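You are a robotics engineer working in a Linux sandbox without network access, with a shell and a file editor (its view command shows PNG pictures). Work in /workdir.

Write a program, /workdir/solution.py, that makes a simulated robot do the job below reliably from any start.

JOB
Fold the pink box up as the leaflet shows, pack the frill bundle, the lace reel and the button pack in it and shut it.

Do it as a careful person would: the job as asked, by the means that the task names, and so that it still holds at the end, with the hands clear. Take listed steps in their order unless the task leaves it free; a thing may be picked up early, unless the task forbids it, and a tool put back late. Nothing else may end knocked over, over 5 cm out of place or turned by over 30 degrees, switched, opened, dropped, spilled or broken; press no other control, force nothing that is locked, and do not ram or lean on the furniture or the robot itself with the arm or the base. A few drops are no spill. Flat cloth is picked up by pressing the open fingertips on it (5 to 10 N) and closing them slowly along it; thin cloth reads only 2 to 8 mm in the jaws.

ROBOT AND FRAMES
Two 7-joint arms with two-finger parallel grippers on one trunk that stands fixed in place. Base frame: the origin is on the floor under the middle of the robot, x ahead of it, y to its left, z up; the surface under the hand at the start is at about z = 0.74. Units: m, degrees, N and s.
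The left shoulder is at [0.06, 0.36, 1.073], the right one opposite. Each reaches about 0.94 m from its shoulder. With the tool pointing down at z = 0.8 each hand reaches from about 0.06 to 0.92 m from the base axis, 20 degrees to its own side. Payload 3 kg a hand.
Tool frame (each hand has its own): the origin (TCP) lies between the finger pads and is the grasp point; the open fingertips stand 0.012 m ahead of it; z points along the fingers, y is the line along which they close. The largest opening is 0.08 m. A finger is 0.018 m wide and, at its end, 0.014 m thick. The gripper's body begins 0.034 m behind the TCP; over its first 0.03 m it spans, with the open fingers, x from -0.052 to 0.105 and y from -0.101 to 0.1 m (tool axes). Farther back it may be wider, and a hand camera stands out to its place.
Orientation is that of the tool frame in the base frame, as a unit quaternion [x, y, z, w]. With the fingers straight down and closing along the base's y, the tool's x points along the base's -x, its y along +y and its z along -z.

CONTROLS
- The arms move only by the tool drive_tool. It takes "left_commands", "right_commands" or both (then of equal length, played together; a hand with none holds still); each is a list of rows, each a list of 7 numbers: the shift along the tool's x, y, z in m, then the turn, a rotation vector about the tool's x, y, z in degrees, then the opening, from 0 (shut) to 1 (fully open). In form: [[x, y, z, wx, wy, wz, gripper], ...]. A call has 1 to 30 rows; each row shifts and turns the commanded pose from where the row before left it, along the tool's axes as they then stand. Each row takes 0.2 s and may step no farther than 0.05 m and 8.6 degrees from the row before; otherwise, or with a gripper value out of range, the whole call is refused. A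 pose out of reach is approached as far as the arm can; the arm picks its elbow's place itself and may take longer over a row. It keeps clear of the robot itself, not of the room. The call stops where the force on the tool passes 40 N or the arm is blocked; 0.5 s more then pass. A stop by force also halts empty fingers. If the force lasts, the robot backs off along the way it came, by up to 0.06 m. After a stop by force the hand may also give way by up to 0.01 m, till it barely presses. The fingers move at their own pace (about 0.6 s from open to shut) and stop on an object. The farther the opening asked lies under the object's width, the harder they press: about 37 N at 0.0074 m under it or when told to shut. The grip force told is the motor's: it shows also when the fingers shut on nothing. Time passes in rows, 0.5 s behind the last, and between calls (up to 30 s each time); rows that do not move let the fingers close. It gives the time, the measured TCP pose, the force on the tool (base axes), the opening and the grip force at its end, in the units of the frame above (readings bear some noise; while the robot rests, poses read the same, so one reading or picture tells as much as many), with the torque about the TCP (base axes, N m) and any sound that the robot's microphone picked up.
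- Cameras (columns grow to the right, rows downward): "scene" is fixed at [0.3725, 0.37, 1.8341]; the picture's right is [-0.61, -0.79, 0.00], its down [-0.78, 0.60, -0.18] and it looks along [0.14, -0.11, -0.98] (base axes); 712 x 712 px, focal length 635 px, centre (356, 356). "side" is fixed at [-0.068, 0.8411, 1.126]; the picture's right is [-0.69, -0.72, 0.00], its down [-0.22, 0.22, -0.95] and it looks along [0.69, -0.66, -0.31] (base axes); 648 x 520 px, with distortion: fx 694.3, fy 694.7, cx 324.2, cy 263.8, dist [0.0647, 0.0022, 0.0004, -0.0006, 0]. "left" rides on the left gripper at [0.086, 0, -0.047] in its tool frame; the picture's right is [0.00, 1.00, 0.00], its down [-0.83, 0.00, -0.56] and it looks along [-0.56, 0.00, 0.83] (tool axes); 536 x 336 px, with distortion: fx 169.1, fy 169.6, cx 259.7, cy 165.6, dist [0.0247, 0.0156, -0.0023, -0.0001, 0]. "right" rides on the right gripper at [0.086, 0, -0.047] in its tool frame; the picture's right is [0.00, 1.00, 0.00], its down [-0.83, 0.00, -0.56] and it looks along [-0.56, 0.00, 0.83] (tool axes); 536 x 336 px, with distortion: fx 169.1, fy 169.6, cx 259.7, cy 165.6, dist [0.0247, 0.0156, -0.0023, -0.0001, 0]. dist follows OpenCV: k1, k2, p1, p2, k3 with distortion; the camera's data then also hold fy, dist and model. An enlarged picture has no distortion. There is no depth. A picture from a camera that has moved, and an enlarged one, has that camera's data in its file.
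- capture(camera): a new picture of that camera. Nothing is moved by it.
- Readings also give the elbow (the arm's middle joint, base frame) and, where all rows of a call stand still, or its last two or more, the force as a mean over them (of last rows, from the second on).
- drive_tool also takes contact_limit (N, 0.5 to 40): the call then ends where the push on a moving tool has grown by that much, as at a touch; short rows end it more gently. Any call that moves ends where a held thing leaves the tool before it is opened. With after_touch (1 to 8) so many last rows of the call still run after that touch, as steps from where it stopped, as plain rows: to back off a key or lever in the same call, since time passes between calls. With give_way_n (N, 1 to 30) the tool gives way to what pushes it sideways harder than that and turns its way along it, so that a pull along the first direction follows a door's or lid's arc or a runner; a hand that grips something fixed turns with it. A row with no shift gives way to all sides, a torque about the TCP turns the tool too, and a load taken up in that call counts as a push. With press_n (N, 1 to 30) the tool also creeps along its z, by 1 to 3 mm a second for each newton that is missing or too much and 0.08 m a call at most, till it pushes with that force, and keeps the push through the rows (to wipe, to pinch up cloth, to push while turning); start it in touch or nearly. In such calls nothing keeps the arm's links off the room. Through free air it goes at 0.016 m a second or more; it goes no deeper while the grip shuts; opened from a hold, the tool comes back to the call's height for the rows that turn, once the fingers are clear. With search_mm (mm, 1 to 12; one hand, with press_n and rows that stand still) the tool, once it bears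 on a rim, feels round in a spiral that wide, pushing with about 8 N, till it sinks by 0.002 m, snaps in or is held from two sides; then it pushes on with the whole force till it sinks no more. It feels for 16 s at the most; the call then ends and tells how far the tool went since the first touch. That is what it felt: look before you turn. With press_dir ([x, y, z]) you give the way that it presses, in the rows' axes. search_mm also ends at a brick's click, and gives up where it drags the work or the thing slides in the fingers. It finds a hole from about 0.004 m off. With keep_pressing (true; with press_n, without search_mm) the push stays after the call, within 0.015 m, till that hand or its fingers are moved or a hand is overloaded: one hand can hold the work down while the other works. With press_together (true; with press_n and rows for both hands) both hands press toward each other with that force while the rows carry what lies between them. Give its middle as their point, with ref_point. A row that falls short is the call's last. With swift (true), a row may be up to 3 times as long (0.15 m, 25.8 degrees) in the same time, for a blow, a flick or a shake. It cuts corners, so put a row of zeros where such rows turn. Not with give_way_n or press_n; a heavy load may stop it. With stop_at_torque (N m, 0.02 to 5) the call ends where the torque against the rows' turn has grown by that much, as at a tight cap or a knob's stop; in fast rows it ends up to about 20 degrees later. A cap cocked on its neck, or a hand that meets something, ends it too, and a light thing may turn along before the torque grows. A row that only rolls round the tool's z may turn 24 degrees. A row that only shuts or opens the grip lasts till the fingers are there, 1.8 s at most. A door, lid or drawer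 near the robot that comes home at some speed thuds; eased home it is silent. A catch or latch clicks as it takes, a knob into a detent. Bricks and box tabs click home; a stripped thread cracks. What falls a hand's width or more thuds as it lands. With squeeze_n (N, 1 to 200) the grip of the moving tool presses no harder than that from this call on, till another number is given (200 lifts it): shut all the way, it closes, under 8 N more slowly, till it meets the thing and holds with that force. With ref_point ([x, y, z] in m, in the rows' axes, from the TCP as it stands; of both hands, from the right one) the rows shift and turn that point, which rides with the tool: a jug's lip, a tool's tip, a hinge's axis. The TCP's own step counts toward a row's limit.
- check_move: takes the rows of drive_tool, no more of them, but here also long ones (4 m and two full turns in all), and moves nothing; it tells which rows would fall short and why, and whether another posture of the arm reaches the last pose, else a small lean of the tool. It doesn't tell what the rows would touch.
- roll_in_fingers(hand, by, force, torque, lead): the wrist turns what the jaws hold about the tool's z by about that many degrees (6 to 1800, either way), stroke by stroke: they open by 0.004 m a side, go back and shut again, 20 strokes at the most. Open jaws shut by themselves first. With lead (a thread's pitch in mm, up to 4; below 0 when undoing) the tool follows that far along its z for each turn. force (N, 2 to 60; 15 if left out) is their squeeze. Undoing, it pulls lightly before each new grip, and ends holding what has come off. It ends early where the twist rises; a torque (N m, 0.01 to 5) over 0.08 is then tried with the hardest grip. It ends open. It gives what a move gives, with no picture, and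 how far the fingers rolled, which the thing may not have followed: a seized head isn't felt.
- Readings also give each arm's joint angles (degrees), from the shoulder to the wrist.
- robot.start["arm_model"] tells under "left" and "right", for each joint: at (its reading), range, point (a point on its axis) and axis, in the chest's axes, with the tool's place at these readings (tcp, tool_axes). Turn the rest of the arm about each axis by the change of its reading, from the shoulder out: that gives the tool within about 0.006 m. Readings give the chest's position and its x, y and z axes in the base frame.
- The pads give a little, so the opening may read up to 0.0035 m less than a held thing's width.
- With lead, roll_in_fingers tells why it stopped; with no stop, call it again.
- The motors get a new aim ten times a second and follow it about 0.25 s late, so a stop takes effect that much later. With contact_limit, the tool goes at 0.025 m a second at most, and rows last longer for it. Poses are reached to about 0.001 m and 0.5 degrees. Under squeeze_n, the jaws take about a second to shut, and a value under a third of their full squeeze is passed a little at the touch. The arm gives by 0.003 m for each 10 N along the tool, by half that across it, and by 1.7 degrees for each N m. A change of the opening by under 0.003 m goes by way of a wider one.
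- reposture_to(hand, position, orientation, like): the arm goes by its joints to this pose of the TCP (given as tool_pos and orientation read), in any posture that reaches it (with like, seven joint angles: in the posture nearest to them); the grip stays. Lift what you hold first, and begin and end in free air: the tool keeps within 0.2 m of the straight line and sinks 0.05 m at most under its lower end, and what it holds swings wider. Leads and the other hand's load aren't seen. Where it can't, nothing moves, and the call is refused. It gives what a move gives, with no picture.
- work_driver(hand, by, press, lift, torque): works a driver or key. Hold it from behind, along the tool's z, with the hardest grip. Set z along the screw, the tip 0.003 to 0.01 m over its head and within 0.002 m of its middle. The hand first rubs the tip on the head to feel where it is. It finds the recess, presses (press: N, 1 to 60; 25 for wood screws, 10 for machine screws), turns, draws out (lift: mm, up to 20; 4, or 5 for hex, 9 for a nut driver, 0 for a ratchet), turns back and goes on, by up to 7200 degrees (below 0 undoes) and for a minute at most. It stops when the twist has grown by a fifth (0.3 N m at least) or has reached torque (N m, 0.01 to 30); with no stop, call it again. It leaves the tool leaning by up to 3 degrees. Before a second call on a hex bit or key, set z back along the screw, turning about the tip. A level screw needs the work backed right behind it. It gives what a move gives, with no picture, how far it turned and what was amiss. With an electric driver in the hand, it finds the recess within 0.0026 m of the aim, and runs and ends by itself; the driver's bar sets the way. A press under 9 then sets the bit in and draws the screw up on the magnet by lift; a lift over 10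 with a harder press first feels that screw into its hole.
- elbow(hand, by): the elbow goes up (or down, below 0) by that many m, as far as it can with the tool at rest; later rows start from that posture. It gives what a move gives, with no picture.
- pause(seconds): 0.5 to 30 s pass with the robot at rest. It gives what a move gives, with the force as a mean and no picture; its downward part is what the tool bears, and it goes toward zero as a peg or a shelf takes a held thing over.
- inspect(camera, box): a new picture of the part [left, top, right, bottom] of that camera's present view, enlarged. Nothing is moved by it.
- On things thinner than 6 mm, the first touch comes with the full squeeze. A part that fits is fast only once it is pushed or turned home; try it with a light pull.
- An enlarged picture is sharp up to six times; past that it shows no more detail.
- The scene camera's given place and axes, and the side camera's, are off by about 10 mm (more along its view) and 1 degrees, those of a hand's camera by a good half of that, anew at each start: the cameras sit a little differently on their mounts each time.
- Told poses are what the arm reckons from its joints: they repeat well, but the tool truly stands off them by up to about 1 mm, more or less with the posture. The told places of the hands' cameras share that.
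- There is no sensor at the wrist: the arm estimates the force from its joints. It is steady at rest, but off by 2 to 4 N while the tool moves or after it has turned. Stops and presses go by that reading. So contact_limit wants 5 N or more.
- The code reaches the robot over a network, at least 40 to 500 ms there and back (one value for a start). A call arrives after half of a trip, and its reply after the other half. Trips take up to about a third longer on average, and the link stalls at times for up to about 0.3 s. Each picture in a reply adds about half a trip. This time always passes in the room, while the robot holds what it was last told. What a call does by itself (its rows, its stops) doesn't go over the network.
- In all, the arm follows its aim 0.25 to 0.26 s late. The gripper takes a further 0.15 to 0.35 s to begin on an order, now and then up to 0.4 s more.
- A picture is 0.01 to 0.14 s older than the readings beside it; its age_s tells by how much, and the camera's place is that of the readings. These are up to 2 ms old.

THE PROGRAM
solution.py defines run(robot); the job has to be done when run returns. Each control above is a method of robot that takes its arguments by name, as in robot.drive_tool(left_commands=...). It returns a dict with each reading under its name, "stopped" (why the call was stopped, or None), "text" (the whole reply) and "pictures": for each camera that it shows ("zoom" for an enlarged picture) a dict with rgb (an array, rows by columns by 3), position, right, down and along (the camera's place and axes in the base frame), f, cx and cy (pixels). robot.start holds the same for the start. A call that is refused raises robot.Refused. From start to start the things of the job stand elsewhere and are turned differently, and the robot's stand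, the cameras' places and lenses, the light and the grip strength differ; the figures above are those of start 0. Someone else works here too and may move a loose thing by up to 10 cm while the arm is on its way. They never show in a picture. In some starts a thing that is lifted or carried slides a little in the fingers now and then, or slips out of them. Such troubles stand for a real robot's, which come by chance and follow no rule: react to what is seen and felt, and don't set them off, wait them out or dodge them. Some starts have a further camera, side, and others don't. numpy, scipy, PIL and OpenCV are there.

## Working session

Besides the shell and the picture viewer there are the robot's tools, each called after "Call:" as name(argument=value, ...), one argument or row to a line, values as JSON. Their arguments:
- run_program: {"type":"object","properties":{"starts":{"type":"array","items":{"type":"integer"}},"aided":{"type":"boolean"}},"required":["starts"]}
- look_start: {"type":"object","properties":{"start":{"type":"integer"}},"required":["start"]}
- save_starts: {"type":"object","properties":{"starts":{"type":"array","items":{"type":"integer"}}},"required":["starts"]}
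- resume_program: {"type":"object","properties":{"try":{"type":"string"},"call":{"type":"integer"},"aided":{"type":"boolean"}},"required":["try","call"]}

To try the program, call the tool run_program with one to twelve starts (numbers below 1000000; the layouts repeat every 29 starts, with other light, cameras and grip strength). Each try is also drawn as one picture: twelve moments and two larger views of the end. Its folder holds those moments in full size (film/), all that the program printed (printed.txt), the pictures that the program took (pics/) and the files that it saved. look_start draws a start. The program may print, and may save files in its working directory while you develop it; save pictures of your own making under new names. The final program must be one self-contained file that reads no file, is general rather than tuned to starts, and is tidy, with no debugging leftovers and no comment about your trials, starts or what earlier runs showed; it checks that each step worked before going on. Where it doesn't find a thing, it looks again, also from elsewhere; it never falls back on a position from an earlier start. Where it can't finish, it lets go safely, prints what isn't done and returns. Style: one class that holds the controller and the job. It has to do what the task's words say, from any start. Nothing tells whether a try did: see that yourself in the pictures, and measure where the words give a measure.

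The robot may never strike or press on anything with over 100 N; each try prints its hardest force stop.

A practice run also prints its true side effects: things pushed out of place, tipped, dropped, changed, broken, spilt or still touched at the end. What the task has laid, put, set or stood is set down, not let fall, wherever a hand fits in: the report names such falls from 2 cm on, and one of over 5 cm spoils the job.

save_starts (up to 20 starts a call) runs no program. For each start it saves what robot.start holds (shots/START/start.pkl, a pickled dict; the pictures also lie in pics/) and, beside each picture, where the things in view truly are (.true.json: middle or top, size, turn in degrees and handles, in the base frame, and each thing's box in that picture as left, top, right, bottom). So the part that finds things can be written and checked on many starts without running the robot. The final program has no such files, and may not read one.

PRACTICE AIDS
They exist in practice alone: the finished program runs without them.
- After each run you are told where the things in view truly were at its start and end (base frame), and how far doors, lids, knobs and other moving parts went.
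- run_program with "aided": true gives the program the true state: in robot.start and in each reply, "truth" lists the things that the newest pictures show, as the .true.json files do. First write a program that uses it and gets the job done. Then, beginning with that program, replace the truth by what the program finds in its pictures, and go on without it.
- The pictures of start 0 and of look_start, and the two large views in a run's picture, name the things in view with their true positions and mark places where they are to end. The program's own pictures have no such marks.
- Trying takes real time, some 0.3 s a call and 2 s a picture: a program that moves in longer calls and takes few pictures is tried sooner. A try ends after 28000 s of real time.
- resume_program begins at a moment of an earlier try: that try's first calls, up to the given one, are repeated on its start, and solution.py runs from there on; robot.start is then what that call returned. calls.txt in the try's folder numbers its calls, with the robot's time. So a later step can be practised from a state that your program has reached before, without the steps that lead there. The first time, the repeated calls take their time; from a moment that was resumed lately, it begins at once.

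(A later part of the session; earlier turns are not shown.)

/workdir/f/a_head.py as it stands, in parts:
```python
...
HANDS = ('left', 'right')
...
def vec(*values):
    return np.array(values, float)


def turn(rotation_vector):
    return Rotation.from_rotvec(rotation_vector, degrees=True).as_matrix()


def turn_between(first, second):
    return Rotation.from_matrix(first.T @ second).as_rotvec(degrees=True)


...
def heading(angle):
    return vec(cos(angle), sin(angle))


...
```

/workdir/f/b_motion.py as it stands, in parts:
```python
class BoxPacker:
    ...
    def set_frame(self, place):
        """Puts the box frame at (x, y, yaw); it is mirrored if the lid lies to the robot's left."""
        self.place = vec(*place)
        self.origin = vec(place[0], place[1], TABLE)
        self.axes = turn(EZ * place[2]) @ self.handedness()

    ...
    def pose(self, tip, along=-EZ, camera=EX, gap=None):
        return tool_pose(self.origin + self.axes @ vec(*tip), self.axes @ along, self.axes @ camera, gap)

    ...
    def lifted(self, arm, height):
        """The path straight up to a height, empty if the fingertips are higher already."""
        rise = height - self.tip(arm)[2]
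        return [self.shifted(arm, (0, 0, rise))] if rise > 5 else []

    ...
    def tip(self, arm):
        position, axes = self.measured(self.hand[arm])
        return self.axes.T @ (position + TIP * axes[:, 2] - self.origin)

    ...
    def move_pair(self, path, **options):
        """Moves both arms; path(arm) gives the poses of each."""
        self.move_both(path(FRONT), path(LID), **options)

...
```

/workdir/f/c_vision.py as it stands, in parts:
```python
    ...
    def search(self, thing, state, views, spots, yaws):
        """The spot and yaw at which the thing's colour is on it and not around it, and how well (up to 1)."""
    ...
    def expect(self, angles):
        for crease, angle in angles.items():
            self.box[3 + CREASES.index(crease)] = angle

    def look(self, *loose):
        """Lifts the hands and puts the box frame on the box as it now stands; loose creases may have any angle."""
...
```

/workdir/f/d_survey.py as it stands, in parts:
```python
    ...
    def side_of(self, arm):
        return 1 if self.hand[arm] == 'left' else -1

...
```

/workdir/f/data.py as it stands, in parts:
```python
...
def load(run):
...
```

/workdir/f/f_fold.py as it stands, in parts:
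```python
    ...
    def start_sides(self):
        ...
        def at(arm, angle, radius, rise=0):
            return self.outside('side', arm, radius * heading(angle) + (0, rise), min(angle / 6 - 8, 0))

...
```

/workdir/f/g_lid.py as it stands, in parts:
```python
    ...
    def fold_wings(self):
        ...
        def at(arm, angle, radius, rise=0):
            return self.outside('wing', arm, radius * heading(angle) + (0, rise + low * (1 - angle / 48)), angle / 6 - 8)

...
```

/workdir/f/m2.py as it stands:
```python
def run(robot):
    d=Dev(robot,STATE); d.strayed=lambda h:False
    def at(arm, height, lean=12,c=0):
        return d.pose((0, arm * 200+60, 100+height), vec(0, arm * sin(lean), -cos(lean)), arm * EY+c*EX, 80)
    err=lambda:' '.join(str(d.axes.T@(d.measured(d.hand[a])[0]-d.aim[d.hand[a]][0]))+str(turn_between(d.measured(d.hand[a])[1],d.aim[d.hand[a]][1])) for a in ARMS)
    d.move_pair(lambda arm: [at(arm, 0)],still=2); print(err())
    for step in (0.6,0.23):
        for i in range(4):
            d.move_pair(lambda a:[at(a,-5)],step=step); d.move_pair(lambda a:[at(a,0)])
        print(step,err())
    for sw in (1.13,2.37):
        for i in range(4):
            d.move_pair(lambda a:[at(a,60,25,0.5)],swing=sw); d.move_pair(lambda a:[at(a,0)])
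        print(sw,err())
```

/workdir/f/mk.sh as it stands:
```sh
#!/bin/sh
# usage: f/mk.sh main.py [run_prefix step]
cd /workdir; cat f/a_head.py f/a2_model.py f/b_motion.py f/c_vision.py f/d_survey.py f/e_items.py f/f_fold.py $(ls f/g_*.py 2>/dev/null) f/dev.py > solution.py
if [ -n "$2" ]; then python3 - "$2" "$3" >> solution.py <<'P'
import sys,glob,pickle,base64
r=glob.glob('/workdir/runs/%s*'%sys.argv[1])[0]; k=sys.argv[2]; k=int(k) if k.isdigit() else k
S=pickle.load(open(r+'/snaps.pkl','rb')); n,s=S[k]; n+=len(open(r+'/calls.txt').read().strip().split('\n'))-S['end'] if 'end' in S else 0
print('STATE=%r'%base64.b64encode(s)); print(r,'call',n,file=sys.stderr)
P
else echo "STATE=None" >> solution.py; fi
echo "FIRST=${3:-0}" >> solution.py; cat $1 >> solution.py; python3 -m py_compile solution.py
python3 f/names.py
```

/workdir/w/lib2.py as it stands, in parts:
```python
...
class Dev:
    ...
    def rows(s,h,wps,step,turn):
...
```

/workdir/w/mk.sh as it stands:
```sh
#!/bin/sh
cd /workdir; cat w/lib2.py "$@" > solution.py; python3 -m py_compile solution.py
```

Call:
run_program(
  starts=[9,15],
  aided=true,
)

```text
start 9: the program ran to its end; ended at 708 s after 306 calls; force stops 0; side effects: box right dust is still touched; box left dust is still touched; picture: runs/056_start9/film.png
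truly, at the start (base frame, m): pink box middle [0.565, 0.156, 0.741], turned 149.0 degrees; frill bundle middle [0.526, 0.456, 0.75], turned -107.0 degrees; pink box inside top [0.564, 0.155, 0.743], turned 149.0 degrees; lace reel middle [0.509, -0.227, 0.75], turned 30.0 degrees; button pack middle [0.643, -0.34, 0.75], turned -81.0 degrees; pink box right front ear middle [0.512, 0.315, 0.741], turned to -0.0 degrees (shut 90.0, open 0.0); pink box right side middle [0.456, 0.223, 0.741], turned to 0.0 degrees (shut 90.0, open 0.0); pink box front wall middle [0.621, 0.249, 0.741], turned to -0.0 degrees (shut 90.0, open 0.0); pink box wall top middle [0.637, 0.274, 0.741], turned to -0.0 degrees (shut 90.0, open 0.0); pink box inner wall middle [0.652, 0.299, 0.741], turned to -0.0 degrees (shut 90.0, open 0.0); pink box left lid wing middle [0.554, -0.088, 0.741], turned to 0.0 degrees (shut 90.0, open 0.0); pink box right back ear middle [0.4, 0.131, 0.741], turned to 0.0 degrees (shut 90.0, open 0.0); pink box lid flap middle [0.404, -0.108, 0.741], turned to 0.0 degrees (shut 90.0, open 0.0); pink box lid middle [0.455, -0.024, 0.741], turned to -0.0 degrees (shut 90.0, open 0.0); pink box back wall middle [0.509, 0.064, 0.741], turned to -0.0 degrees (shut 90.0, open 0.0); pink box left back ear middle [0.618, -0.002, 0.741], turned to 0.0 degrees (shut 90.0, open 0.0)
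truly, at the end (base frame, m): pink box middle [0.553, 0.168, 0.749], turned -169.0 degrees; frill bundle middle [0.526, 0.456, 0.75], turned -107.0 degrees; pink box inside top [0.553, 0.166, 0.75], turned -169.0 degrees; lace reel middle [0.507, -0.37, 0.75], turned 30.0 degrees; button pack middle [0.605, -0.383, 0.75], turned -90.0 degrees; pink box right lid wing middle [0.48, -0.066, 0.741], turned to -0.1 degrees (shut 90.0, open 0.0); pink box left lid wing middle [0.672, -0.027, 0.75], turned to 153.9 degrees (shut 90.0, open 0.0); pink box lid middle [0.594, -0.039, 0.741], turned to 0.9 degrees (shut 90.0, open 0.0); pink box lid flap middle [0.611, -0.125, 0.761], turned to 61.6 degrees (shut 90.0, open 0.0); pink box back wall middle [0.574, 0.062, 0.742], turned to 3.8 degrees (shut 90.0, open 0.0); pink box left back ear middle [0.641, 0.099, 0.769], turned to 81.7 degrees (shut 90.0, open 0.0); pink box right back ear middle [0.498, 0.071, 0.769], turned to 82.3 degrees (shut 90.0, open 0.0); pink box right side middle [0.453, 0.146, 0.776], turned to 88.7 degrees (shut 90.0, open 0.0); pink box left side middle [0.653, 0.185, 0.776], turned to 89.2 degrees (shut 90.0, open 0.0); box leaflet middle [0.925, 0.065, 0.873], turned -87.0 degrees; pink box right front ear middle [0.467, 0.228, 0.782], turned to 89.6 degrees (shut 90.0, open 0.0)
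truly, parts that move: pink box right front ear turns from 90 (shut) to 0 (open) degrees: -0 at the start, -2.9 to 142.8 on the way, 89.6 at the end; pink box right side turns from 90 (shut) to 0 (open) degrees: 0 at the start, -3.5 to 136.6 on the way, 88.7 at the end; pink box front wall turns from 90 (shut) to 0 (open) degrees: -0 at the start, -0 to 90.5 on the way, 89.5 at the end; pink box wall top turns from 90 (shut) to 0 (open) degrees: -0 at the start, -0 to 98.1 on the way, 80.8 at the end; pink box inner wall turns from 90 (shut) to 0 (open) degrees: -0 at the start, -0 to 109 on the way, 98.3 at the end; pink box left lid wing turns from 90 (shut) to 0 (open) degrees: 0 at the start, 0 to 172 on the way, 153.9 at the end; pink box right back ear turns from 90 (shut) to 0 (open) degrees: 0 at the start, -3 to 143 on the way, 82.3 at the end; pink box lid flap turns from 90 (shut) to 0 (open) degrees: 0 at the start, -0.1 to 107.3 on the way, 61.6 at the end
wN=-0 |4,-11 y4 t4
  strayed 265 left [2.  2.4 5.2] [-0.5  3.   0.2]
  154: F(-81,220,17) F(0,-3,2) g43.5 L(111,226,6) F(11,5,9) g43.0 wF=155 |4,-11 y4 t4
  strayed 267 left [-2.8  2.1  1.8] [-0.1  2.7 -0. ]
  STOP 269: F(-115,220,28) F(0,-1,-2) g43.7 L(129,227,27) F(2,2,-5) g43.7 lid=2 wF=104 wN=3 |1,-7 y1 t0
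    ['left hand out of reach, approached as far as the arm can: row 3 (row 3: the arm is stretched; short by 0.003 m and 6.0 degrees)']
a pose is out of reach; trying again.
  STOP 272: F(-120,218,52) F(1,-1,-2) g59.7 L(129,227,27) F(1,2,-5) g43.7  |1,-7 y1 t0
    ['left hand out of reach, approached as far as the arm can: row 1 (row 1: the arm is stretched; short by 0.013 m and 0.0 degrees)']
While drawing the left hand back: a pose is out of reach
  look 0.98 e[ 1.8  0.  -0.4] iw=90/98 
  stop: F(-113,222,32) F(0,-1,-1) g43.7 L(110,226,6) F(10,6,8) g43.0 wN=-0 |-0,-8 y2 t5
  strayed 286 left [0.5 2.3 4.5] [-0.   2.4  0.3]
  154: F(-79,220,17) F(-2,-2,1) g43.7 L(110,226,6) F(8,5,10) g43.0 wF=157 |-0,-8 y2 t5
  STOP 288: F(-79,220,17) F(-1,-2,2) g43.5 L(110,226,6) F(8,6,10) g43.0  |-1,-8 y2 t5
    ['left hand out of reach, approached as far as the arm can: row 1 (row 1: the arm is stretched; short by 0.003 m and 2.0 degrees)']
a pose is out of reach; trying again.
  STOP 290: F(-82,220,28) F(-2,-1,1) g59.7 L(109,225,6) F(7,4,9) g43.2 wF=142 |-3,-8 y2 t5
    ['left hand out of reach, approached as far as the arm can: row 2 (row 2: the arm is stretched; short by 0.013 m and 0.0 degrees)']
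While drawing the left hand back: a pose is out of reach
  STOP 291: F(-86,218,150) F(0,-3,1) g59.5 L(109,225,6) F(7,4,8) g43.2 wF=104 |-3,-8 y2 t5
    ['left hand out of reach, approached as far as the arm can: row 9 (row 9: the arm is stretched; short by 0.008 m and 0.0 degrees)']
While drawing the left hand back: a pose is out of reach
  strayed 294 right [ 0.1 -0.7 -5. ] [-0.4  0.2  0.1]
  look 0.98 e[ 1.  -0.1 -0.4] iw=90/98 
  stop: F(-114,222,32) F(-1,-3,0) g43.5 L(111,225,7) F(9,5,10) g43.5  |5,-11 y3 t5
  strayed 304 left [3.8 3.  6.2] [-0.1  4.2  0. ]
  154: F(-83,220,18) F(0,-1,0) g44.0 L(111,225,7) F(10,5,9) g43.5 wF=153 |4,-12 y3 t5
  STOP 306: F(-82,220,17) F(-2,-2,0) g43.7 L(111,225,7) F(8,5,7) g43.5  |4,-12 y3 t5
    ['left hand out of reach, approached as far as the arm can: row 1 (row 1: the arm is stretched; short by 0.003 m and 3.0 degrees)']
FAILED a pose is out of reach
t 708.1 calls 306 bench [np.float64(515.0), np.float64(515.0)]  |4,-12 y3 t5

start 15: the program ran to its end; ended at 127 s after 84 calls; force stops 0; side effects: none; picture: runs/056_start15/film.png
truly, at the start (base frame, m): pink box middle [0.461, -0.08, 0.741], turned 24.0 degrees; frill bundle middle [0.507, 0.34, 0.75], turned 96.0 degrees; pink box inside top [0.461, -0.078, 0.743], turned 24.0 degrees; lace reel middle [0.499, -0.544, 0.75], turned -15.0 degrees; button pack middle [0.4, -0.47, 0.75], turned -50.0 degrees; box leaflet middle [0.815, -0.066, 0.873], turned -103.0 degrees; pink box right side middle [0.579, -0.028, 0.741], turned to 0.0 degrees (shut 90.0, open 0.0); pink box right front ear middle [0.622, -0.126, 0.741], turned to -0.0 degrees (shut 90.0, open 0.0); pink box right back ear middle [0.535, 0.071, 0.741], turned to 0.0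 degrees (shut 90.0, open 0.0); pink box inner wall middle [0.53, -0.233, 0.741], turned to -0.0 degrees (shut 90.0, open 0.0); pink box left front ear middle [0.388, -0.23, 0.741], turned to -0.0 degrees (shut 90.0, open 0.0); pink box wall top middle [0.518, -0.206, 0.741], turned to -0.0 degrees (shut 90.0, open 0.0); pink box right lid wing middle [0.482, 0.164, 0.741], turned to 0.0 degrees (shut 90.0, open 0.0); pink box front wall middle [0.505, -0.179, 0.741], turned to -0.0 degrees (shut 90.0, open 0.0); pink box back wall middle [0.418, 0.019, 0.741], turned to -0.0 degrees (shut 90.0, open 0.0); yellow t-shirt middle [0.672, -0.544, 0.748], its own corners (two of the hem, then the upper outer ends) [[0.738, -0.423, 0.742], [0.731, -0.424, 0.756], [0.809, -0.524, 0.749], [0.819, -0.535, 0.75]], the middle of its top edge [0.576, -0.446, 0.763], 32% lying open
truly, at the end (base frame, m): pink box middle [0.478, -0.04, 0.742], turned 0.0 degrees; frill bundle middle [0.45, 0.401, 0.75], turned 91.0 degrees; pink box inside top [0.478, -0.039, 0.743], turned 0.0 degrees; lace reel middle [0.499, -0.544, 0.75], turned -15.0 degrees; button pack middle [0.4, -0.47, 0.75], turned -50.0 degrees; pink box right side middle [0.606, -0.04, 0.742], turned to 0.0 degrees (shut 90.0, open 0.0); pink box right front ear middle [0.606, -0.147, 0.742], turned to 0.0 degrees (shut 90.0, open 0.0); pink box left side middle [0.35, -0.041, 0.742], turned to 0.0 degrees (shut 90.0, open 0.0); pink box left back ear middle [0.349, 0.067, 0.742], turned to 0.1 degrees (shut 90.0, open 0.0); pink box right back ear middle [0.605, 0.068, 0.742], turned to 0.1 degrees (shut 90.0, open 0.0); box leaflet middle [0.815, -0.066, 0.873], turned -103.0 degrees; pink box left front ear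 middle [0.35, -0.149, 0.742], turned to 0.0 degrees (shut 90.0, open 0.0); pink box front wall middle [0.478, -0.149, 0.742], turned to -0.0 degrees (shut 90.0, open 0.0); pink box wall top middle [0.478, -0.179, 0.742], turned to 0.0 degrees (shut 90.0, open 0.0); pink box back wall middle [0.477, 0.068, 0.741], turned to 0.0 degrees (shut 90.0, open 0.0); pink box left lid wing middle [0.359, 0.174, 0.742], turned to 0.0 degrees (shut 90.0, open 0.0)
truly, parts that move: pink box right side turns from 90 (shut) to 0 (open) degrees: 0 at the start, 0 to 0 on the way, 0 at the end; pink box right front ear turns from 90 (shut) to 0 (open) degrees: -0 at the start, -0 to -0 on the way, 0 at the end; pink box right back ear turns from 90 (shut) to 0 (open) degrees: 0 at the start, 0 to 0.1 on the way, 0.1 at the end; pink box inner wall turns from 90 (shut) to 0 (open) degrees: -0 at the start, -0 to -0 on the way, -0 at the end; pink box left front ear turns from 90 (shut) to 0 (open) degrees: -0 at the start, -0 to -0 on the way, 0 at the end; pink box wall top turns from 90 (shut) to 0 (open) degrees: -0 at the start, -0 to -0 on the way, 0 at the end; pink box right lid wing turns from 90 (shut) to 0 (open) degrees: 0 at the start, 0 to 0 on the way, 0 at the end; pink box front wall turns from 90 (shut) to 0 (open) degrees: -0 at the start, -0 to 0.3 on the way, -0 at the end
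0 prepar; 1 clear_;   frill z189 0.89 e[ 4.9 -1.2  2.3]
  frill z368 0.63 e[-8.6 -3.3 -0.3]
2 slide_;   clamp: F(0,-205,3) F(3,0,-3) g80.0 L(0,341,3) F(-1,3,2) g80.0  |0,-1 y0 t0
  carried: F(1,-204,4) F(4,0,-3) g80.0 L(0,340,5) F(-1,2,-1) g80.0  |3,0 y0 t0
3 start_;   STOP 49: F(-153,-21,91) F(2,-1,-2) g76.0 L(163,51,127) F(-2,1,2) g76.0  |1,1 y0 t0
    ['left hand out of reach, approached as far as the arm can: row 3 (row 3: the arm would meet the other arm; short by 0.013 m and 1.0 degrees)']
a pose is out of reach; trying again.
  STOP 60: F(-153,-21,58) F(0,1,-2) g76.0 L(157,30,104) F(-3,2,3) g76.0  |1,1 y0 t0
    ['left hand out of reach, approached as far as the arm can: row 4 (row 4: the arm would meet the other arm; short by 0.017 m and 1.0 degrees)']
a pose is out of reach; trying again.
  STOP 72: F(-153,-21,57) F(2,1,-1) g76.0 L(156,29,102) F(-4,3,3) g76.0  |0,0 y0 t0
    ['left hand out of reach, approached as far as the arm can: row 4 (row 4: the arm would meet the other arm; short by 0.016 m and 1.0 degrees)']
a pose is out of reach; trying again.
  STOP 84: F(-154,-22,58) F(2,0,-1) g76.0 L(158,31,104) F(-3,1,2) g76.0  |-0,0 y0 t0
    ['left hand out of reach, approached as far as the arm can: row 4 (row 4: the arm would meet the other arm; short by 0.017 m and 1.0 degrees)']
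FAILED a pose is out of reach
t 127.5 calls 84 bench [np.float64(480.0), np.float64(480.0)]  |-0,0 y0 t0
```

```bash
cd /workdir/f; python3 - <<'E'
def sub(f,a,b):
    s=open(f).read(); assert s.count(a)==1,(f,a,s.count(a)); open(f,'w').write(s.replace(a,b))
sub('f_fold.py',"radius * heading(angle) + (0, rise), min(angle / 6 - 8, 0))","radius * heading(angle) + (0, rise))")
sub('g_lid.py',"(0, rise + low * (1 - angle / 48)), angle / 6 - 8)","(0, rise + low * (1 - angle / 48)))")
E
cat > dry.py <<'E'
class Fake:
    def __init__(s,start): s.start=start; s.poses=[]; s.b=None; s.g=2.6
    def out(s):
        o=dict(s.start); o.update(stopped=None,text='click click')
        for h in HANDS:
            p,a=s.b.aim[h]; o[h+'_tool_pos']=p/1000; o[h+'_orientation']=Rotation.from_matrix(a).as_quat(); o[h+'_contact_force']=[0,0,0]
            o[h+'_finger_gap']=max(s.b.opening[h],9 if s.g==9 and h==s.b.hand[FRONT] else 2.6)/1000
        return o
    def drive_tool(s,**k):
        n=max(len(k.get(h+'_commands',[])) for h in HANDS)
        for i in range(n):
            for h in HANDS:
                if h+'_commands' in k:
                    r=k[h+'_commands'][i]; p,a=s.cur[h]; s.cur[h]=p+a@vec(*r[:3])*1000,a@turn(r[3:6])
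            s.poses.append(dict(s.cur))
        return s.out()
    def pause(s,**k): return s.out()
class Dry(BoxPacker):
    def take(s,c): return None
    def find_box(s,v,l): return True
    def raise_elbows(s): pass
    def show(s,t): pass
    def zoom(s,*a,**k): pass
def feasible(robot,flip,place,step,angles={},n=60):
    f=Fake(robot.start); b=Dry(f); f.b=b; home=dict(b.aim); f.cur=dict(b.aim)
    if flip: b.hand={FRONT:'right',LID:'left'}
    pl=vec(place[0],place[1]*b.side_of(FRONT),(0 if flip else 180)+(place[2] if len(place)>2 else 0)*b.side_of(FRONT)); b.set_frame(pl); b.box[:3]=pl
    b.places={k:pl for k in ('walls','lid','wings')}; b.expect(angles); b.look(); k0=len(f.poses)-1
    for st in step:
        f.g=9 if st[0]=='roll_front' else 2.6
        try: getattr(b,st[0])(*st[1:])
        except RuntimeError as e: pass
    P=f.poses[k0:]; keep=[0]
    for i,q in enumerate(P):
        if max(np.linalg.norm(q[h][0]-P[keep[-1]][h][0])+4*np.linalg.norm(turn_between(q[h][1],P[keep[-1]][h][1])) for h in HANDS)>38: keep.append(i)
    out=set()
    for c in range(1,len(keep),26):
        cur=dict(home); rows={h+'_commands':[] for h in HANDS}; idx=[0]+keep[c:c+26]
        for i in idx:
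            for h in HANDS:
                (p,a),(t,ta)=cur[h],P[i][h]; rows[h+'_commands'].append([*map(float,a.T@(t-p)/1000),*map(float,turn_between(a,ta)),0.5]); cur[h]=t,ta
        try: text=robot.check_move(**rows)['text']
        except robot.Refused as e: out.add('?'); continue
        feasible.text=text
        for l in text.split('\n'):
            for m in re.finditer(r'row (\d+): ([^;]*);',l):
                if int(m[1])>2:
                    h='left' if l.startswith('left') else 'right'; who='FL'[h==b.hand[LID]]
                    w={'stretched':'s','other arm':'m'}; out.add(who+next((v for k,v in w.items() if k in m[2]),'x'))
                    feasible.last=(l[:200],b.axes.T@(P[idx[int(m[1])-1]][h][0]-b.origin))
    return '.' if not out else ''.join(sorted(out))
E
cat dry.py > m2.py; cat >> m2.py <<'E'
def run(robot):
    print(feasible(robot,0,(515,152),[('fold_wings',)],{'back wall':8})); print(feasible.text[:900])
    print(feasible(robot,1,(480,100),[('start_sides',)])); print(feasible.text[:900])
E
cd ..; f/mk.sh f/m2.py; head -3 runs/056_start15/calls.txt
```

```text
1 3.6 s drive_tool
2 3.6 s capture
3 3.7 s capture
```

Call:
resume_program(
  try="056_start15",
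  call=1,
)

```text
start 15: the program ran to its end; ended at 4 s after 4 calls; force stops 0; side effects: none; picture: runs/057_start15/film.png
truly, at the start (base frame, m): pink box middle [0.461, -0.08, 0.741], turned 24.0 degrees; frill bundle middle [0.507, 0.34, 0.75], turned 96.0 degrees; pink box inside top [0.461, -0.078, 0.743], turned 24.0 degrees; lace reel middle [0.499, -0.544, 0.75], turned -15.0 degrees; button pack middle [0.4, -0.47, 0.75], turned -50.0 degrees; box leaflet middle [0.815, -0.066, 0.873], turned -103.0 degrees; pink box right side middle [0.579, -0.028, 0.741], turned to 0.0 degrees (shut 90.0, open 0.0); pink box right front ear middle [0.622, -0.126, 0.741], turned to -0.0 degrees (shut 90.0, open 0.0); pink box right back ear middle [0.535, 0.071, 0.741], turned to 0.0 degrees (shut 90.0, open 0.0); pink box inner wall middle [0.53, -0.233, 0.741], turned to -0.0 degrees (shut 90.0, open 0.0); pink box left front ear middle [0.388, -0.23, 0.741], turned to -0.0 degrees (shut 90.0, open 0.0); pink box wall top middle [0.518, -0.206, 0.741], turned to -0.0 degrees (shut 90.0, open 0.0); pink box right lid wing middle [0.482, 0.164, 0.741], turned to 0.0 degrees (shut 90.0, open 0.0); pink box front wall middle [0.505, -0.179, 0.741], turned to -0.0 degrees (shut 90.0, open 0.0); pink box back wall middle [0.418, 0.019, 0.741], turned to -0.0 degrees (shut 90.0, open 0.0); yellow t-shirt middle [0.672, -0.544, 0.748], its own corners (two of the hem, then the upper outer ends) [[0.738, -0.423, 0.742], [0.731, -0.424, 0.756], [0.809, -0.524, 0.749], [0.819, -0.535, 0.75]], the middle of its top edge [0.576, -0.446, 0.763], 32% lying open
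truly, at the end (base frame, m): pink box middle [0.461, -0.08, 0.741], turned 24.0 degrees; frill bundle middle [0.507, 0.34, 0.75], turned 96.0 degrees; pink box inside top [0.461, -0.078, 0.743], turned 24.0 degrees; lace reel middle [0.499, -0.544, 0.75], turned -15.0 degrees; button pack middle [0.4, -0.47, 0.75], turned -50.0 degrees; pink box left front ear middle [0.388, -0.23, 0.741], turned to -0.0 degrees (shut 90.0, open 0.0); pink box inner wall middle [0.53, -0.233, 0.741], turned to -0.0 degrees (shut 90.0, open 0.0); yellow t-shirt middle [0.672, -0.544, 0.748], its own corners (two of the hem, then the upper outer ends) [[0.738, -0.423, 0.742], [0.731, -0.424, 0.756], [0.809, -0.524, 0.749], [0.819, -0.535, 0.75]], the middle of its top edge [0.576, -0.446, 0.763], 32% lying open; pink scarf middle [0.695, 0.408, 0.758], its own corners [[0.734, 0.384, 0.741], [0.795, 0.49, 0.741], [0.6, 0.502, 0.741], [0.566, 0.341, 0.741]], 37% lying open; pink box lid flap middle [0.336, 0.204, 0.741], turned to 0.0 degrees (shut 90.0, open 0.0); pink box wall top middle [0.518, -0.206, 0.741], turned to -0.0 degrees (shut 90.0, open 0.0); pink box front wall middle [0.505, -0.179, 0.741], turned to -0.0 degrees (shut 90.0, open 0.0); pink box right lid wing middle [0.482, 0.164, 0.741], turned to 0.0 degrees (shut 90.0, open 0.0); pink box left side middle [0.344, -0.132, 0.741], turned to 0.0 degrees (shut 90.0, open 0.0)
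truly, parts that move: pink box right side turns from 90 (shut) to 0 (open) degrees: 0 at the start, 0 to 0 on the way, 0 at the end; pink box right front ear turns from 90 (shut) to 0 (open) degrees: -0 at the start, -0 to -0 on the way, -0 at the end; pink box right back ear turns from 90 (shut) to 0 (open) degrees: 0 at the start, 0 to 0 on the way, 0 at the end; pink box inner wall turns from 90 (shut) to 0 (open) degrees: -0 at the start, -0 to -0 on the way, -0 at the end; pink box left front ear turns from 90 (shut) to 0 (open) degrees: -0 at the start, -0 to -0 on the way, -0 at the end; pink box wall top turns from 90 (shut) to 0 (open) degrees: -0 at the start, -0 to -0 on the way, -0 at the end; pink box right lid wing turns from 90 (shut) to 0 (open) degrees: 0 at the start, 0 to 0 on the way, 0 at the end; pink box front wall turns from 90 (shut) to 0 (open) degrees: -0 at the start, -0 to -0 on the way, -0 at the end
.
every row is in reach
.
every row is in reach
```

```bash
cd /workdir/f; cat dry.py > m2.py; cat >> m2.py <<'E'
def run(robot):
    for y in (152,120,90): print(y,feasible(robot,0,(515,y),[('fold_wings',)],{'back wall':8}),getattr(feasible,'last',''))
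    for y in (100,160,220): print(y,feasible(robot,1,(480,y),[('start_sides',)]),getattr(feasible,'last',''))
    b=BoxPacker(robot); rows={}
    for h in HANDS:
        p,a=b.aim[h]; rows[h+'_commands']=[[*map(float,a.T@(vec(480,0,1000)-p)/1000),0,0,0,1]]
    print(robot.check_move(**rows)['text'])
E
cd ..; f/mk.sh f/m2.py
```

```text
(no output)
```

Call:
resume_program(
  try="056_start15",
  call=1,
)

```text
start 15: the program ran to its end; ended at 5 s after 13 calls; force stops 0; side effects: none; picture: runs/058_start15/film.png
truly, at the start (base frame, m): pink box middle [0.461, -0.08, 0.741], turned 24.0 degrees; frill bundle middle [0.507, 0.34, 0.75], turned 96.0 degrees; pink box inside top [0.461, -0.078, 0.743], turned 24.0 degrees; lace reel middle [0.499, -0.544, 0.75], turned -15.0 degrees; button pack middle [0.4, -0.47, 0.75], turned -50.0 degrees; box leaflet middle [0.815, -0.066, 0.873], turned -103.0 degrees; pink box right side middle [0.579, -0.028, 0.741], turned to 0.0 degrees (shut 90.0, open 0.0); pink box right front ear middle [0.622, -0.126, 0.741], turned to -0.0 degrees (shut 90.0, open 0.0); pink box right back ear middle [0.535, 0.071, 0.741], turned to 0.0 degrees (shut 90.0, open 0.0); pink box inner wall middle [0.53, -0.233, 0.741], turned to -0.0 degrees (shut 90.0, open 0.0); pink box left front ear middle [0.388, -0.23, 0.741], turned to -0.0 degrees (shut 90.0, open 0.0); pink box wall top middle [0.518, -0.206, 0.741], turned to -0.0 degrees (shut 90.0, open 0.0); pink box right lid wing middle [0.482, 0.164, 0.741], turned to 0.0 degrees (shut 90.0, open 0.0); pink box front wall middle [0.505, -0.179, 0.741], turned to -0.0 degrees (shut 90.0, open 0.0); pink box back wall middle [0.418, 0.019, 0.741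], turned to -0.0 degrees (shut 90.0, open 0.0); yellow t-shirt middle [0.672, -0.544, 0.748], its own corners (two of the hem, then the upper outer ends) [[0.738, -0.423, 0.742], [0.731, -0.424, 0.756], [0.809, -0.524, 0.749], [0.819, -0.535, 0.75]], the middle of its top edge [0.576, -0.446, 0.763], 32% lying open
truly, at the end (base frame, m): pink box middle [0.461, -0.08, 0.741], turned 24.0 degrees; frill bundle middle [0.507, 0.34, 0.75], turned 96.0 degrees; pink box inside top [0.461, -0.078, 0.743], turned 24.0 degrees; lace reel middle [0.499, -0.544, 0.75], turned -15.0 degrees; button pack middle [0.4, -0.47, 0.75], turned -50.0 degrees; pink box left front ear middle [0.388, -0.23, 0.741], turned to -0.0 degrees (shut 90.0, open 0.0); pink box inner wall middle [0.53, -0.233, 0.741], turned to -0.0 degrees (shut 90.0, open 0.0); yellow t-shirt middle [0.672, -0.544, 0.748], its own corners (two of the hem, then the upper outer ends) [[0.738, -0.423, 0.742], [0.731, -0.424, 0.756], [0.809, -0.524, 0.749], [0.819, -0.535, 0.75]], the middle of its top edge [0.576, -0.446, 0.763], 32% lying open; pink scarf middle [0.695, 0.408, 0.758], its own corners [[0.734, 0.384, 0.741], [0.795, 0.49, 0.741], [0.6, 0.502, 0.741], [0.566, 0.341, 0.741]], 37% lying open; pink box lid flap middle [0.336, 0.204, 0.741], turned to 0.0 degrees (shut 90.0, open 0.0); pink box wall top middle [0.518, -0.206, 0.741], turned to -0.0 degrees (shut 90.0, open 0.0); pink box front wall middle [0.505, -0.179, 0.741], turned to -0.0 degrees (shut 90.0, open 0.0); pink box right lid wing middle [0.482, 0.164, 0.741], turned to 0.0 degrees (shut 90.0, open 0.0); pink box left side middle [0.344, -0.132, 0.741], turned to 0.0 degrees (shut 90.0, open 0.0)
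truly, parts that move: pink box right side turns from 90 (shut) to 0 (open) degrees: 0 at the start, 0 to 0 on the way, 0 at the end; pink box right front ear turns from 90 (shut) to 0 (open) degrees: -0 at the start, -0 to -0 on the way, -0 at the end; pink box right back ear turns from 90 (shut) to 0 (open) degrees: 0 at the start, 0 to 0 on the way, 0 at the end; pink box inner wall turns from 90 (shut) to 0 (open) degrees: -0 at the start, -0 to -0 on the way, -0 at the end; pink box left front ear turns from 90 (shut) to 0 (open) degrees: -0 at the start, -0 to -0 on the way, -0 at the end; pink box wall top turns from 90 (shut) to 0 (open) degrees: -0 at the start, -0 to -0 on the way, -0 at the end; pink box right lid wing turns from 90 (shut) to 0 (open) degrees: 0 at the start, 0 to 0 on the way, 0 at the end; pink box front wall turns from 90 (shut) to 0 (open) degrees: -0 at the start, -0 to -0 on the way, -0 at the end
152 . 
120 . 
90 Fs ('left hand would fall short: row 3, 4, 5, 6, 7, 8 (row 3: the arm is stretched; short by 0.014 m and 4.0 degrees; another posture of the arm reaches the last pose)', array([-116.8,  222. ,   20.5]))
100 . ('left hand would fall short: row 3, 4, 5, 6, 7, 8 (row 3: the arm is stretched; short by 0.014 m and 4.0 degrees; another posture of the arm reaches the last pose)', array([-116.8,  222. ,   20.5]))
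160 . ('left hand would fall short: row 3, 4, 5, 6, 7, 8 (row 3: the arm is stretched; short by 0.014 m and 4.0 degrees; another posture of the arm reaches the last pose)', array([-116.8,  222. ,   20.5]))
220 . ('left hand would fall short: row 3, 4, 5, 6, 7, 8 (row 3: the arm is stretched; short by 0.014 m and 4.0 degrees; another posture of the arm reaches the last pose)', array([-116.8,  222. ,   20.5]))
every row is in reach
```

```bash
cd /workdir; python3 - <<'E'
import pickle,glob,numpy as np
np.set_printoptions(precision=3,suppress=True,linewidth=200)
for s in (0,2,9,15,20,25):
    S=pickle.load(open(f'shots/{s}/start.pkl','rb')); m=S['arm_model']['left']
    print(s,S['chest position'],np.ravel(S['chest axes'])[[1,2,5]],[j['point'] for j in m['joints']][:2] if 'joints' in m else list(m))
print(m)
E
```

```text
0 [-0.0001, 0.0001, 1.073] [0. 0. 0.] ['at', 'range', 'point', 'axis', 'slides', 'tcp', 'tool_axes']
2 [0.0001, 0.0, 1.0729] [0. 0. 0.] ['at', 'range', 'point', 'axis', 'slides', 'tcp', 'tool_axes']
9 [-0.0, 0.0, 1.073] [0. 0. 0.] ['at', 'range', 'point', 'axis', 'slides', 'tcp', 'tool_axes']
15 [-0.0, 0.0002, 1.0729] [0. 0. 0.] ['at', 'range', 'point', 'axis', 'slides', 'tcp', 'tool_axes']
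20 [-0.0001, 0.0001, 1.0729] [0. 0. 0.] ['at', 'range', 'point', 'axis', 'slides', 'tcp', 'tool_axes']
25 [-0.0, -0.0001, 1.073] [0. 0. 0.] ['at', 'range', 'point', 'axis', 'slides', 'tcp', 'tool_axes']
{'at': [18.96, -4.4, 4.51, 129.66, 0.41, 54.71, 23.14], 'range': [[-164.0, 164.0], [-99.0, 99.0], [-164.0, 164.0], [6.0, 174.0], [-164.0, 164.0], [-33.0, 179.0], [-209.0, 119.0]], 'point': [[0.06, 0.36, 0.0], [0.06, 0.36, 0.0], [0.0371, 0.3679, 0.3151], [0.1125, 0.3351, 0.3214], [0.4442, 0.1922, 0.1669], [0.4442, 0.1922, 0.1669], [0.5251, 0.1575, 0.06]], 'axis': [[0.0, 0.0, -1.0], [0.3249, 0.9457, 0.0], [0.0725, -0.0249, -0.9971], [0.398, 0.9174, 0.006], [-0.7503, 0.3217, 0.5776], [0.3943, 0.919, 0.0002], [-0.0003, -0.0001, 1.0]], 'slides': [False, False, False, False, False, False, False], 'tcp': [0.5251, 0.1575, -0.04], 'tool_axes': [[-1.0, 0.0013, -0.0003], [0.0013, 1.0, 0.0001], [0.0003, 0.0001, -1.0]]}
```

```bash
cd /workdir/f; cat > air.py <<'E'
class Air(BoxPacker):
    def take(s,c): return None
    def find_box(s,v,l): return True
    def show(s,t): pass
    def wait(s,t): pass
    def zoom(s,*a,**k): pass
    def grip(s,*a,**k): s.clicks=2
    def gap(s,a): return 9
    def set_frame(s,p): super().set_frame(p); s.origin[2]+=28
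    def move_both(s,f,l,step=45,swing=8,still=0,**o):
        super().move_both(f,l,step=max(step,12),swing=swing); s.clicks=2
def feasible(b,flip,place,steps,angles={}):
    for i in range(3):
        try:
            b.hand={FRONT:'left',LID:'right'}; b.set_frame((480,0,180)); b.move_pair(lambda a:b.lifted(a,170)+[b.pose((0,a*300,220),gap=80)]); b.raise_elbows(); break
        except RuntimeError: pass
    if flip: b.hand={FRONT:'right',LID:'left'}
    pl=vec(place[0],place[1]*b.side_of(FRONT),(0 if flip else 180)+(place[2] if len(place)>2 else 0)*b.side_of(FRONT)); b.set_frame(pl); b.box[:]=0; b.box[:3]=pl
    b.places={k:pl for k in ('walls','lid','wings')}; b.expect(angles); st=('look',)
    try:
        b.look()
        for st in steps: getattr(b,st[0])(*st[1:])
    except RuntimeError as e:
        for l in b.reading['text'].split('\n'):
            m=re.search(r'row (\d+): ([^;]*); short by ([\d.]+)',l)
            if m:
                a=LID if l.startswith(b.hand[LID]) else FRONT
                return f"{st[0][-4:]}:{'FL'[a>0]}{m[2].split()[-1][:4]}{float(m[3])*1000:.0f}@"+','.join('%.0f'%x for x in b.tip(a))
        return st[0]+str(e)[:50]
    return '.'
E
cat air.py > m2.py; cat >> m2.py <<'E'
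def run(robot):
    b=Air(robot)
    for flip in (0,1):
        for bench,ys in ((430,(10,40,70)),(480,(10,40,70)),(515,(-20,10,70))):
            print('sides',flip,bench,[(y,feasible(b,flip,(bench,y),[('start_sides',),('fold_sides',)])) for y in ys],flush=True)
        for bench,ys in ((430,(180,240,270)),(480,(150,180,270)),(515,(180,210,290))):
            print('wings',flip,bench,[(y,feasible(b,flip,(bench,y),[('fold_wings',)],{'back wall':8})) for y in ys],flush=True)
E
cd ..; f/mk.sh f/m2.py
```

```text
(no output)
```

Call:
resume_program(
  try="056_start9",
  call=1,
)

```text
start 9: the program ran to its end; ended at 2070 s after 842 calls; force stops 0; side effects: none; picture: runs/059_start9/film.png
truly, at the start (base frame, m): pink box middle [0.565, 0.156, 0.741], turned 149.0 degrees; frill bundle middle [0.526, 0.456, 0.75], turned -107.0 degrees; pink box inside top [0.564, 0.155, 0.743], turned 149.0 degrees; lace reel middle [0.509, -0.227, 0.75], turned 30.0 degrees; button pack middle [0.643, -0.34, 0.75], turned -81.0 degrees; pink box right front ear middle [0.512, 0.315, 0.741], turned to -0.0 degrees (shut 90.0, open 0.0); pink box right side middle [0.456, 0.223, 0.741], turned to 0.0 degrees (shut 90.0, open 0.0); pink box front wall middle [0.621, 0.249, 0.741], turned to -0.0 degrees (shut 90.0, open 0.0); pink box wall top middle [0.637, 0.274, 0.741], turned to -0.0 degrees (shut 90.0, open 0.0); pink box inner wall middle [0.652, 0.299, 0.741], turned to -0.0 degrees (shut 90.0, open 0.0); pink box left lid wing middle [0.554, -0.088, 0.741], turned to 0.0 degrees (shut 90.0, open 0.0); pink box right back ear middle [0.4, 0.131, 0.741], turned to 0.0 degrees (shut 90.0, open 0.0); pink box lid flap middle [0.404, -0.108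, 0.741], turned to 0.0 degrees (shut 90.0, open 0.0); pink box lid middle [0.455, -0.024, 0.741], turned to -0.0 degrees (shut 90.0, open 0.0); pink box back wall middle [0.509, 0.064, 0.741], turned to -0.0 degrees (shut 90.0, open 0.0); pink box left back ear middle [0.618, -0.002, 0.741], turned to 0.0 degrees (shut 90.0, open 0.0)
truly, at the end (base frame, m): pink box middle [0.565, 0.156, 0.741], turned 149.0 degrees; frill bundle middle [0.526, 0.456, 0.75], turned -107.0 degrees; pink box inside top [0.564, 0.155, 0.743], turned 149.0 degrees; lace reel middle [0.509, -0.227, 0.75], turned 30.0 degrees; button pack middle [0.643, -0.34, 0.75], turned -81.0 degrees; pink box lid middle [0.455, -0.024, 0.741], turned to -0.0 degrees (shut 90.0, open 0.0); pink box left lid wing middle [0.554, -0.088, 0.741], turned to 0.0 degrees (shut 90.0, open 0.0); pink box back wall middle [0.509, 0.064, 0.741], turned to -0.0 degrees (shut 90.0, open 0.0); pink box left back ear middle [0.618, -0.002, 0.741], turned to 0.0 degrees (shut 90.0, open 0.0); pink box lid flap middle [0.404, -0.108, 0.741], turned to 0.0 degrees (shut 90.0, open 0.0); pink box right lid wing middle [0.353, 0.034, 0.741], turned to 0.0 degrees (shut 90.0, open 0.0); pink box right back ear middle [0.4, 0.131, 0.741], turned to 0.0 degrees (shut 90.0, open 0.0); pink box left side middle [0.674, 0.09, 0.741], turned to 0.0 degrees (shut 90.0, open 0.0); pink box right side middle [0.456, 0.223, 0.741], turned to 0.0 degrees (shut 90.0, open 0.0); pink box front wall middle [0.621, 0.249, 0.741], turned to -0.0 degrees (shut 90.0, open 0.0); pink box left front ear middle [0.73, 0.181, 0.741], turned to -0.0 degrees (shut 90.0, open 0.0)
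truly, parts that move: pink box right front ear turns from 90 (shut) to 0 (open) degrees: -0 at the start, -0 to -0 on the way, -0 at the end; pink box right side turns from 90 (shut) to 0 (open) degrees: 0 at the start, 0 to 0 on the way, 0 at the end; pink box front wall turns from 90 (shut) to 0 (open) degrees: -0 at the start, -0 to -0 on the way, -0 at the end; pink box wall top turns from 90 (shut) to 0 (open) degrees: -0 at the start, -0 to -0 on the way, -0 at the end; pink box inner wall turns from 90 (shut) to 0 (open) degrees: -0 at the start, -0 to -0 on the way, -0 at the end; pink box left lid wing turns from 90 (shut) to 0 (open) degrees: 0 at the start, 0 to 0 on the way, 0 at the end; pink box right back ear turns from 90 (shut) to 0 (open) degrees: 0 at the start, 0 to 0 on the way, 0 at the end; pink box lid flap turns from 90 (shut) to 0 (open) degrees: 0 at the start, 0 to 0 on the way, 0 at the end
sides 0 430 [(10, '.'), (40, '.'), (70, '.')]
sides 0 480 [(10, '.'), (40, '.'), (70, '.')]
sides 0 515 [(-20, '.'), (10, '.'), (70, '.')]
wings 0 430 [(180, '.'), (240, '.'), (270, '.')]
wings 0 480 [(150, '.'), (180, '.'), (270, '.')]
wings 0 515 [(180, '.'), (210, '.'), (290, '.')]
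sides 1 430 [(10, '.'), (40, '.'), (70, '.')]
sides 1 480 [(10, '.'), (40, '.'), (70, '.')]
sides 1 515 [(-20, '.'), (10, '.'), (70, '.')]
wings 1 430 [(180, '.'), (240, '.'), (270, '.')]
wings 1 480 [(150, '.'), (180, '.'), (270, '.')]
wings 1 515 [(180, '.'), (210, '.'), (290, '.')]
```

```bash
cd /workdir; head -22 runs/056_start9/printed.txt | cut -c1-200; cat w/lid.py | head -40
```

```text
0 prepar; 1 clear_; 2 slide_;   clamp: F(0,-205,4) F(3,-4,-2) g80.0 L(0,340,4) F(0,5,-2) g79.5  |1,-1 y0 t0
  carried: F(0,-204,6) F(1,-2,-0) g80.0 L(1,340,5) F(1,0,-1) g79.5  |-32,-90 y-24 t0
the blank did not follow the hands; trying again.
  clamp: F(0,-206,3) F(3,-6,-1) g80.0 L(0,339,3) F(1,8,1) g79.5  |0,-1 y0 t0
  carried: F(0,-205,5) F(1,-6,-2) g80.0 L(-1,340,4) F(3,5,-1) g79.5  |0,-1 y0 t0
3 start_;   72: F(-126,-21,47) F(0,-1,-1) g76.0 L(124,18,46) F(3,2,-3) g75.5 sF=12 sN=8 |-12,-0 y0 t0
a side did not stay up; trying again.
  72: F(-126,-21,48) F(-6,-1,-1) g76.0 L(127,19,46) F(7,3,-2) g76.0 sF=78 sN=69 |-3,-1 y0 t0
4 fold_s;   stop: F(-120,-21,39) F(-3,-1,-1) g76.0 L(114,19,9) F(2,1,-5) g76.0 sF=83 |-3,-0 y1 t0
  154: F(-81,-21,25) F(-5,-2,11) g76.0 L(114,20,8) F(6,3,-4) g76.0 sF=140 eFf=-4 eFb=-4 sN=72 |0,-0 y0 t0
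  stop: F(-115,-20,13) F(-4,-2,5) g76.0 L(137,20,33) F(4,1,-3) g76.0 sF=128 sN=42 |-14,-0 y0 t0
  154: F(-115,-20,13) F(-5,0,4) g76.0 L(76,19,19) F(5,2,6) g76.0 sF=131 sN=136 |-15,-0 y1 t0
  end: F(8,-191,201) F(1,-3,-4) g80.0 L(14,259,200) F(2,-1,-2) g80.0 sF=85 sN=80 |1,-1 y0 t0
5 fold_e; 6 fold_e; 7 fold_e; 8 fold_e; 9 roll_f; 10 fold_b;   look 0.93 e[ 2.   0.3 -0.6] wt=90/81 iw=90/98 bw=7/7 lid=4/4 fl=70/62 
11 fold_w;   stop: F(-115,222,32) F(-2,-3,1) g43.7 L(111,227,3) F(10,3,7) g43.7 fw=90 wt=81 iw=98 bw=3 fl=62 sF=89 wF=134 eFf=90 eFb=82 sN=89 wN=9 eNf=90 eNb=83 |-33,-2 y-0 t5
  154: F(-80,222,16) F(-3,-2,5) g43.7 L(111,227,3) F(9,3,5) g43.7 wF=172 |-33,-2 y-0 t5
  stop: F(-113,223,11) F(-1,-4,15) g43.5 L(128,228,25) F(3,3,-4) g43.7 wN=6 |-31,9 y8 t3
  154: F(-113,223,11) F(-1,-4,14) g43.5 L(77,227,11) F(2,3,-5) g43.7  |-31,9 y8 t3
a wing did not stay up; trying again.
  look 0.98 e[ 1.2  0.5 -0.2] iw=90/98 
  stop: F(-113,222,32) F(0,-3,-1) g43.7 L(112,226,6) F(9,4,10) g43.0 wF=104 wN=-0 |4,-11 y4 t4
  strayed 265 left [2.  2.4 5.2] [-0.5  3.   0.2]
def wall_grip(d,z=14,g=None,dy=0,X=-20): return d.P((X,-78.1+dy,z),DN,EX,g)
def flap(d,look):
    def P(th,r,dz=0,lean=0): return d.P((0,287.7+9*cos(lean)+r*cos(th),1+dz+r*sin(th)-9*sin(lean)),V(0,-sin(lean),-cos(lean)),EY,80)
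    d.go(L=[P(0,51,100),P(0,51,10)]); d.go(L=[P(0,51)],step=3)
    d.go('sq',L=[P(0,41)],F=[wall_grip(d,dy=3)],step=1.5)
    ths=list(range(8,97,8))
    d.go('flap',L=[P(t,np.interp(t,[0,90],[41,40.5])) for t in ths],F=[wall_grip(d,dy=np.interp(t,[40,80],[3,0])) for t in ths]); look()
    d.wait(5)
    d.go('rel',L=[P(80,41),P(62,44),P(45,52),P(40,60),P(40,60,100)],step=20)
def wings(d,look):
    def P(s,th,r,dz=0): return d.P((s*(106.2+r*cos(th)),226,1+dz+r*sin(th)),g=36)
    def both(seq,tag='',**kw): return d.go(tag,F=[P(-1,*q) for q in seq],L=[P(1,*q) for q in seq],**kw)
    both([(0,50,130)]); both([(0,50,10)]); both([(0,50)],step=3); both([(0,39.3)],'sq',step=1.5)
    both([(a,39.3+a/80) for a in range(8,81,8)],'arc'); look(); d.wait(4)
    both([(65,42),(50,47),(35,54),(35,60,110)],'rel',step=20)
    d.go(L=[d.P((100,350,200),DN,EY,0)],F=[d.P((-50,100,150),DN,-EY,80)]); d.truebox()
    if min(d.now('Rw'),d.now('Lw'))<33: return
    d.go(F=[d.P((0,145,70),DN,-EY),d.P((0,145,8),DN,-EY)],step=25); d.go('press',F=[d.P((0,145,-3.5),DN,-EY)],step=1.5)
    for s in (1,-1):
        def Q(th,out=0,dz=0):
            c=corner(th,0,43.6,10); return d.P((s*(97.2+c[0]+14+out),250,1.33+c[1]+dz),DN-EY*sin(8),EY,0)
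        d.go(L=[Q(38,8,90),Q(38,8)],step=30)
        d.go('swept',L=[Q(t) for t in np.linspace(38,150,12)],step=10); d.wait(8)
        d.go('back',L=[Q(t) for t in np.linspace(135,70,5)]+[Q(70,0,80)],step=25)
    look(); d.go(F=[d.here('F',(0,0,120))])
```

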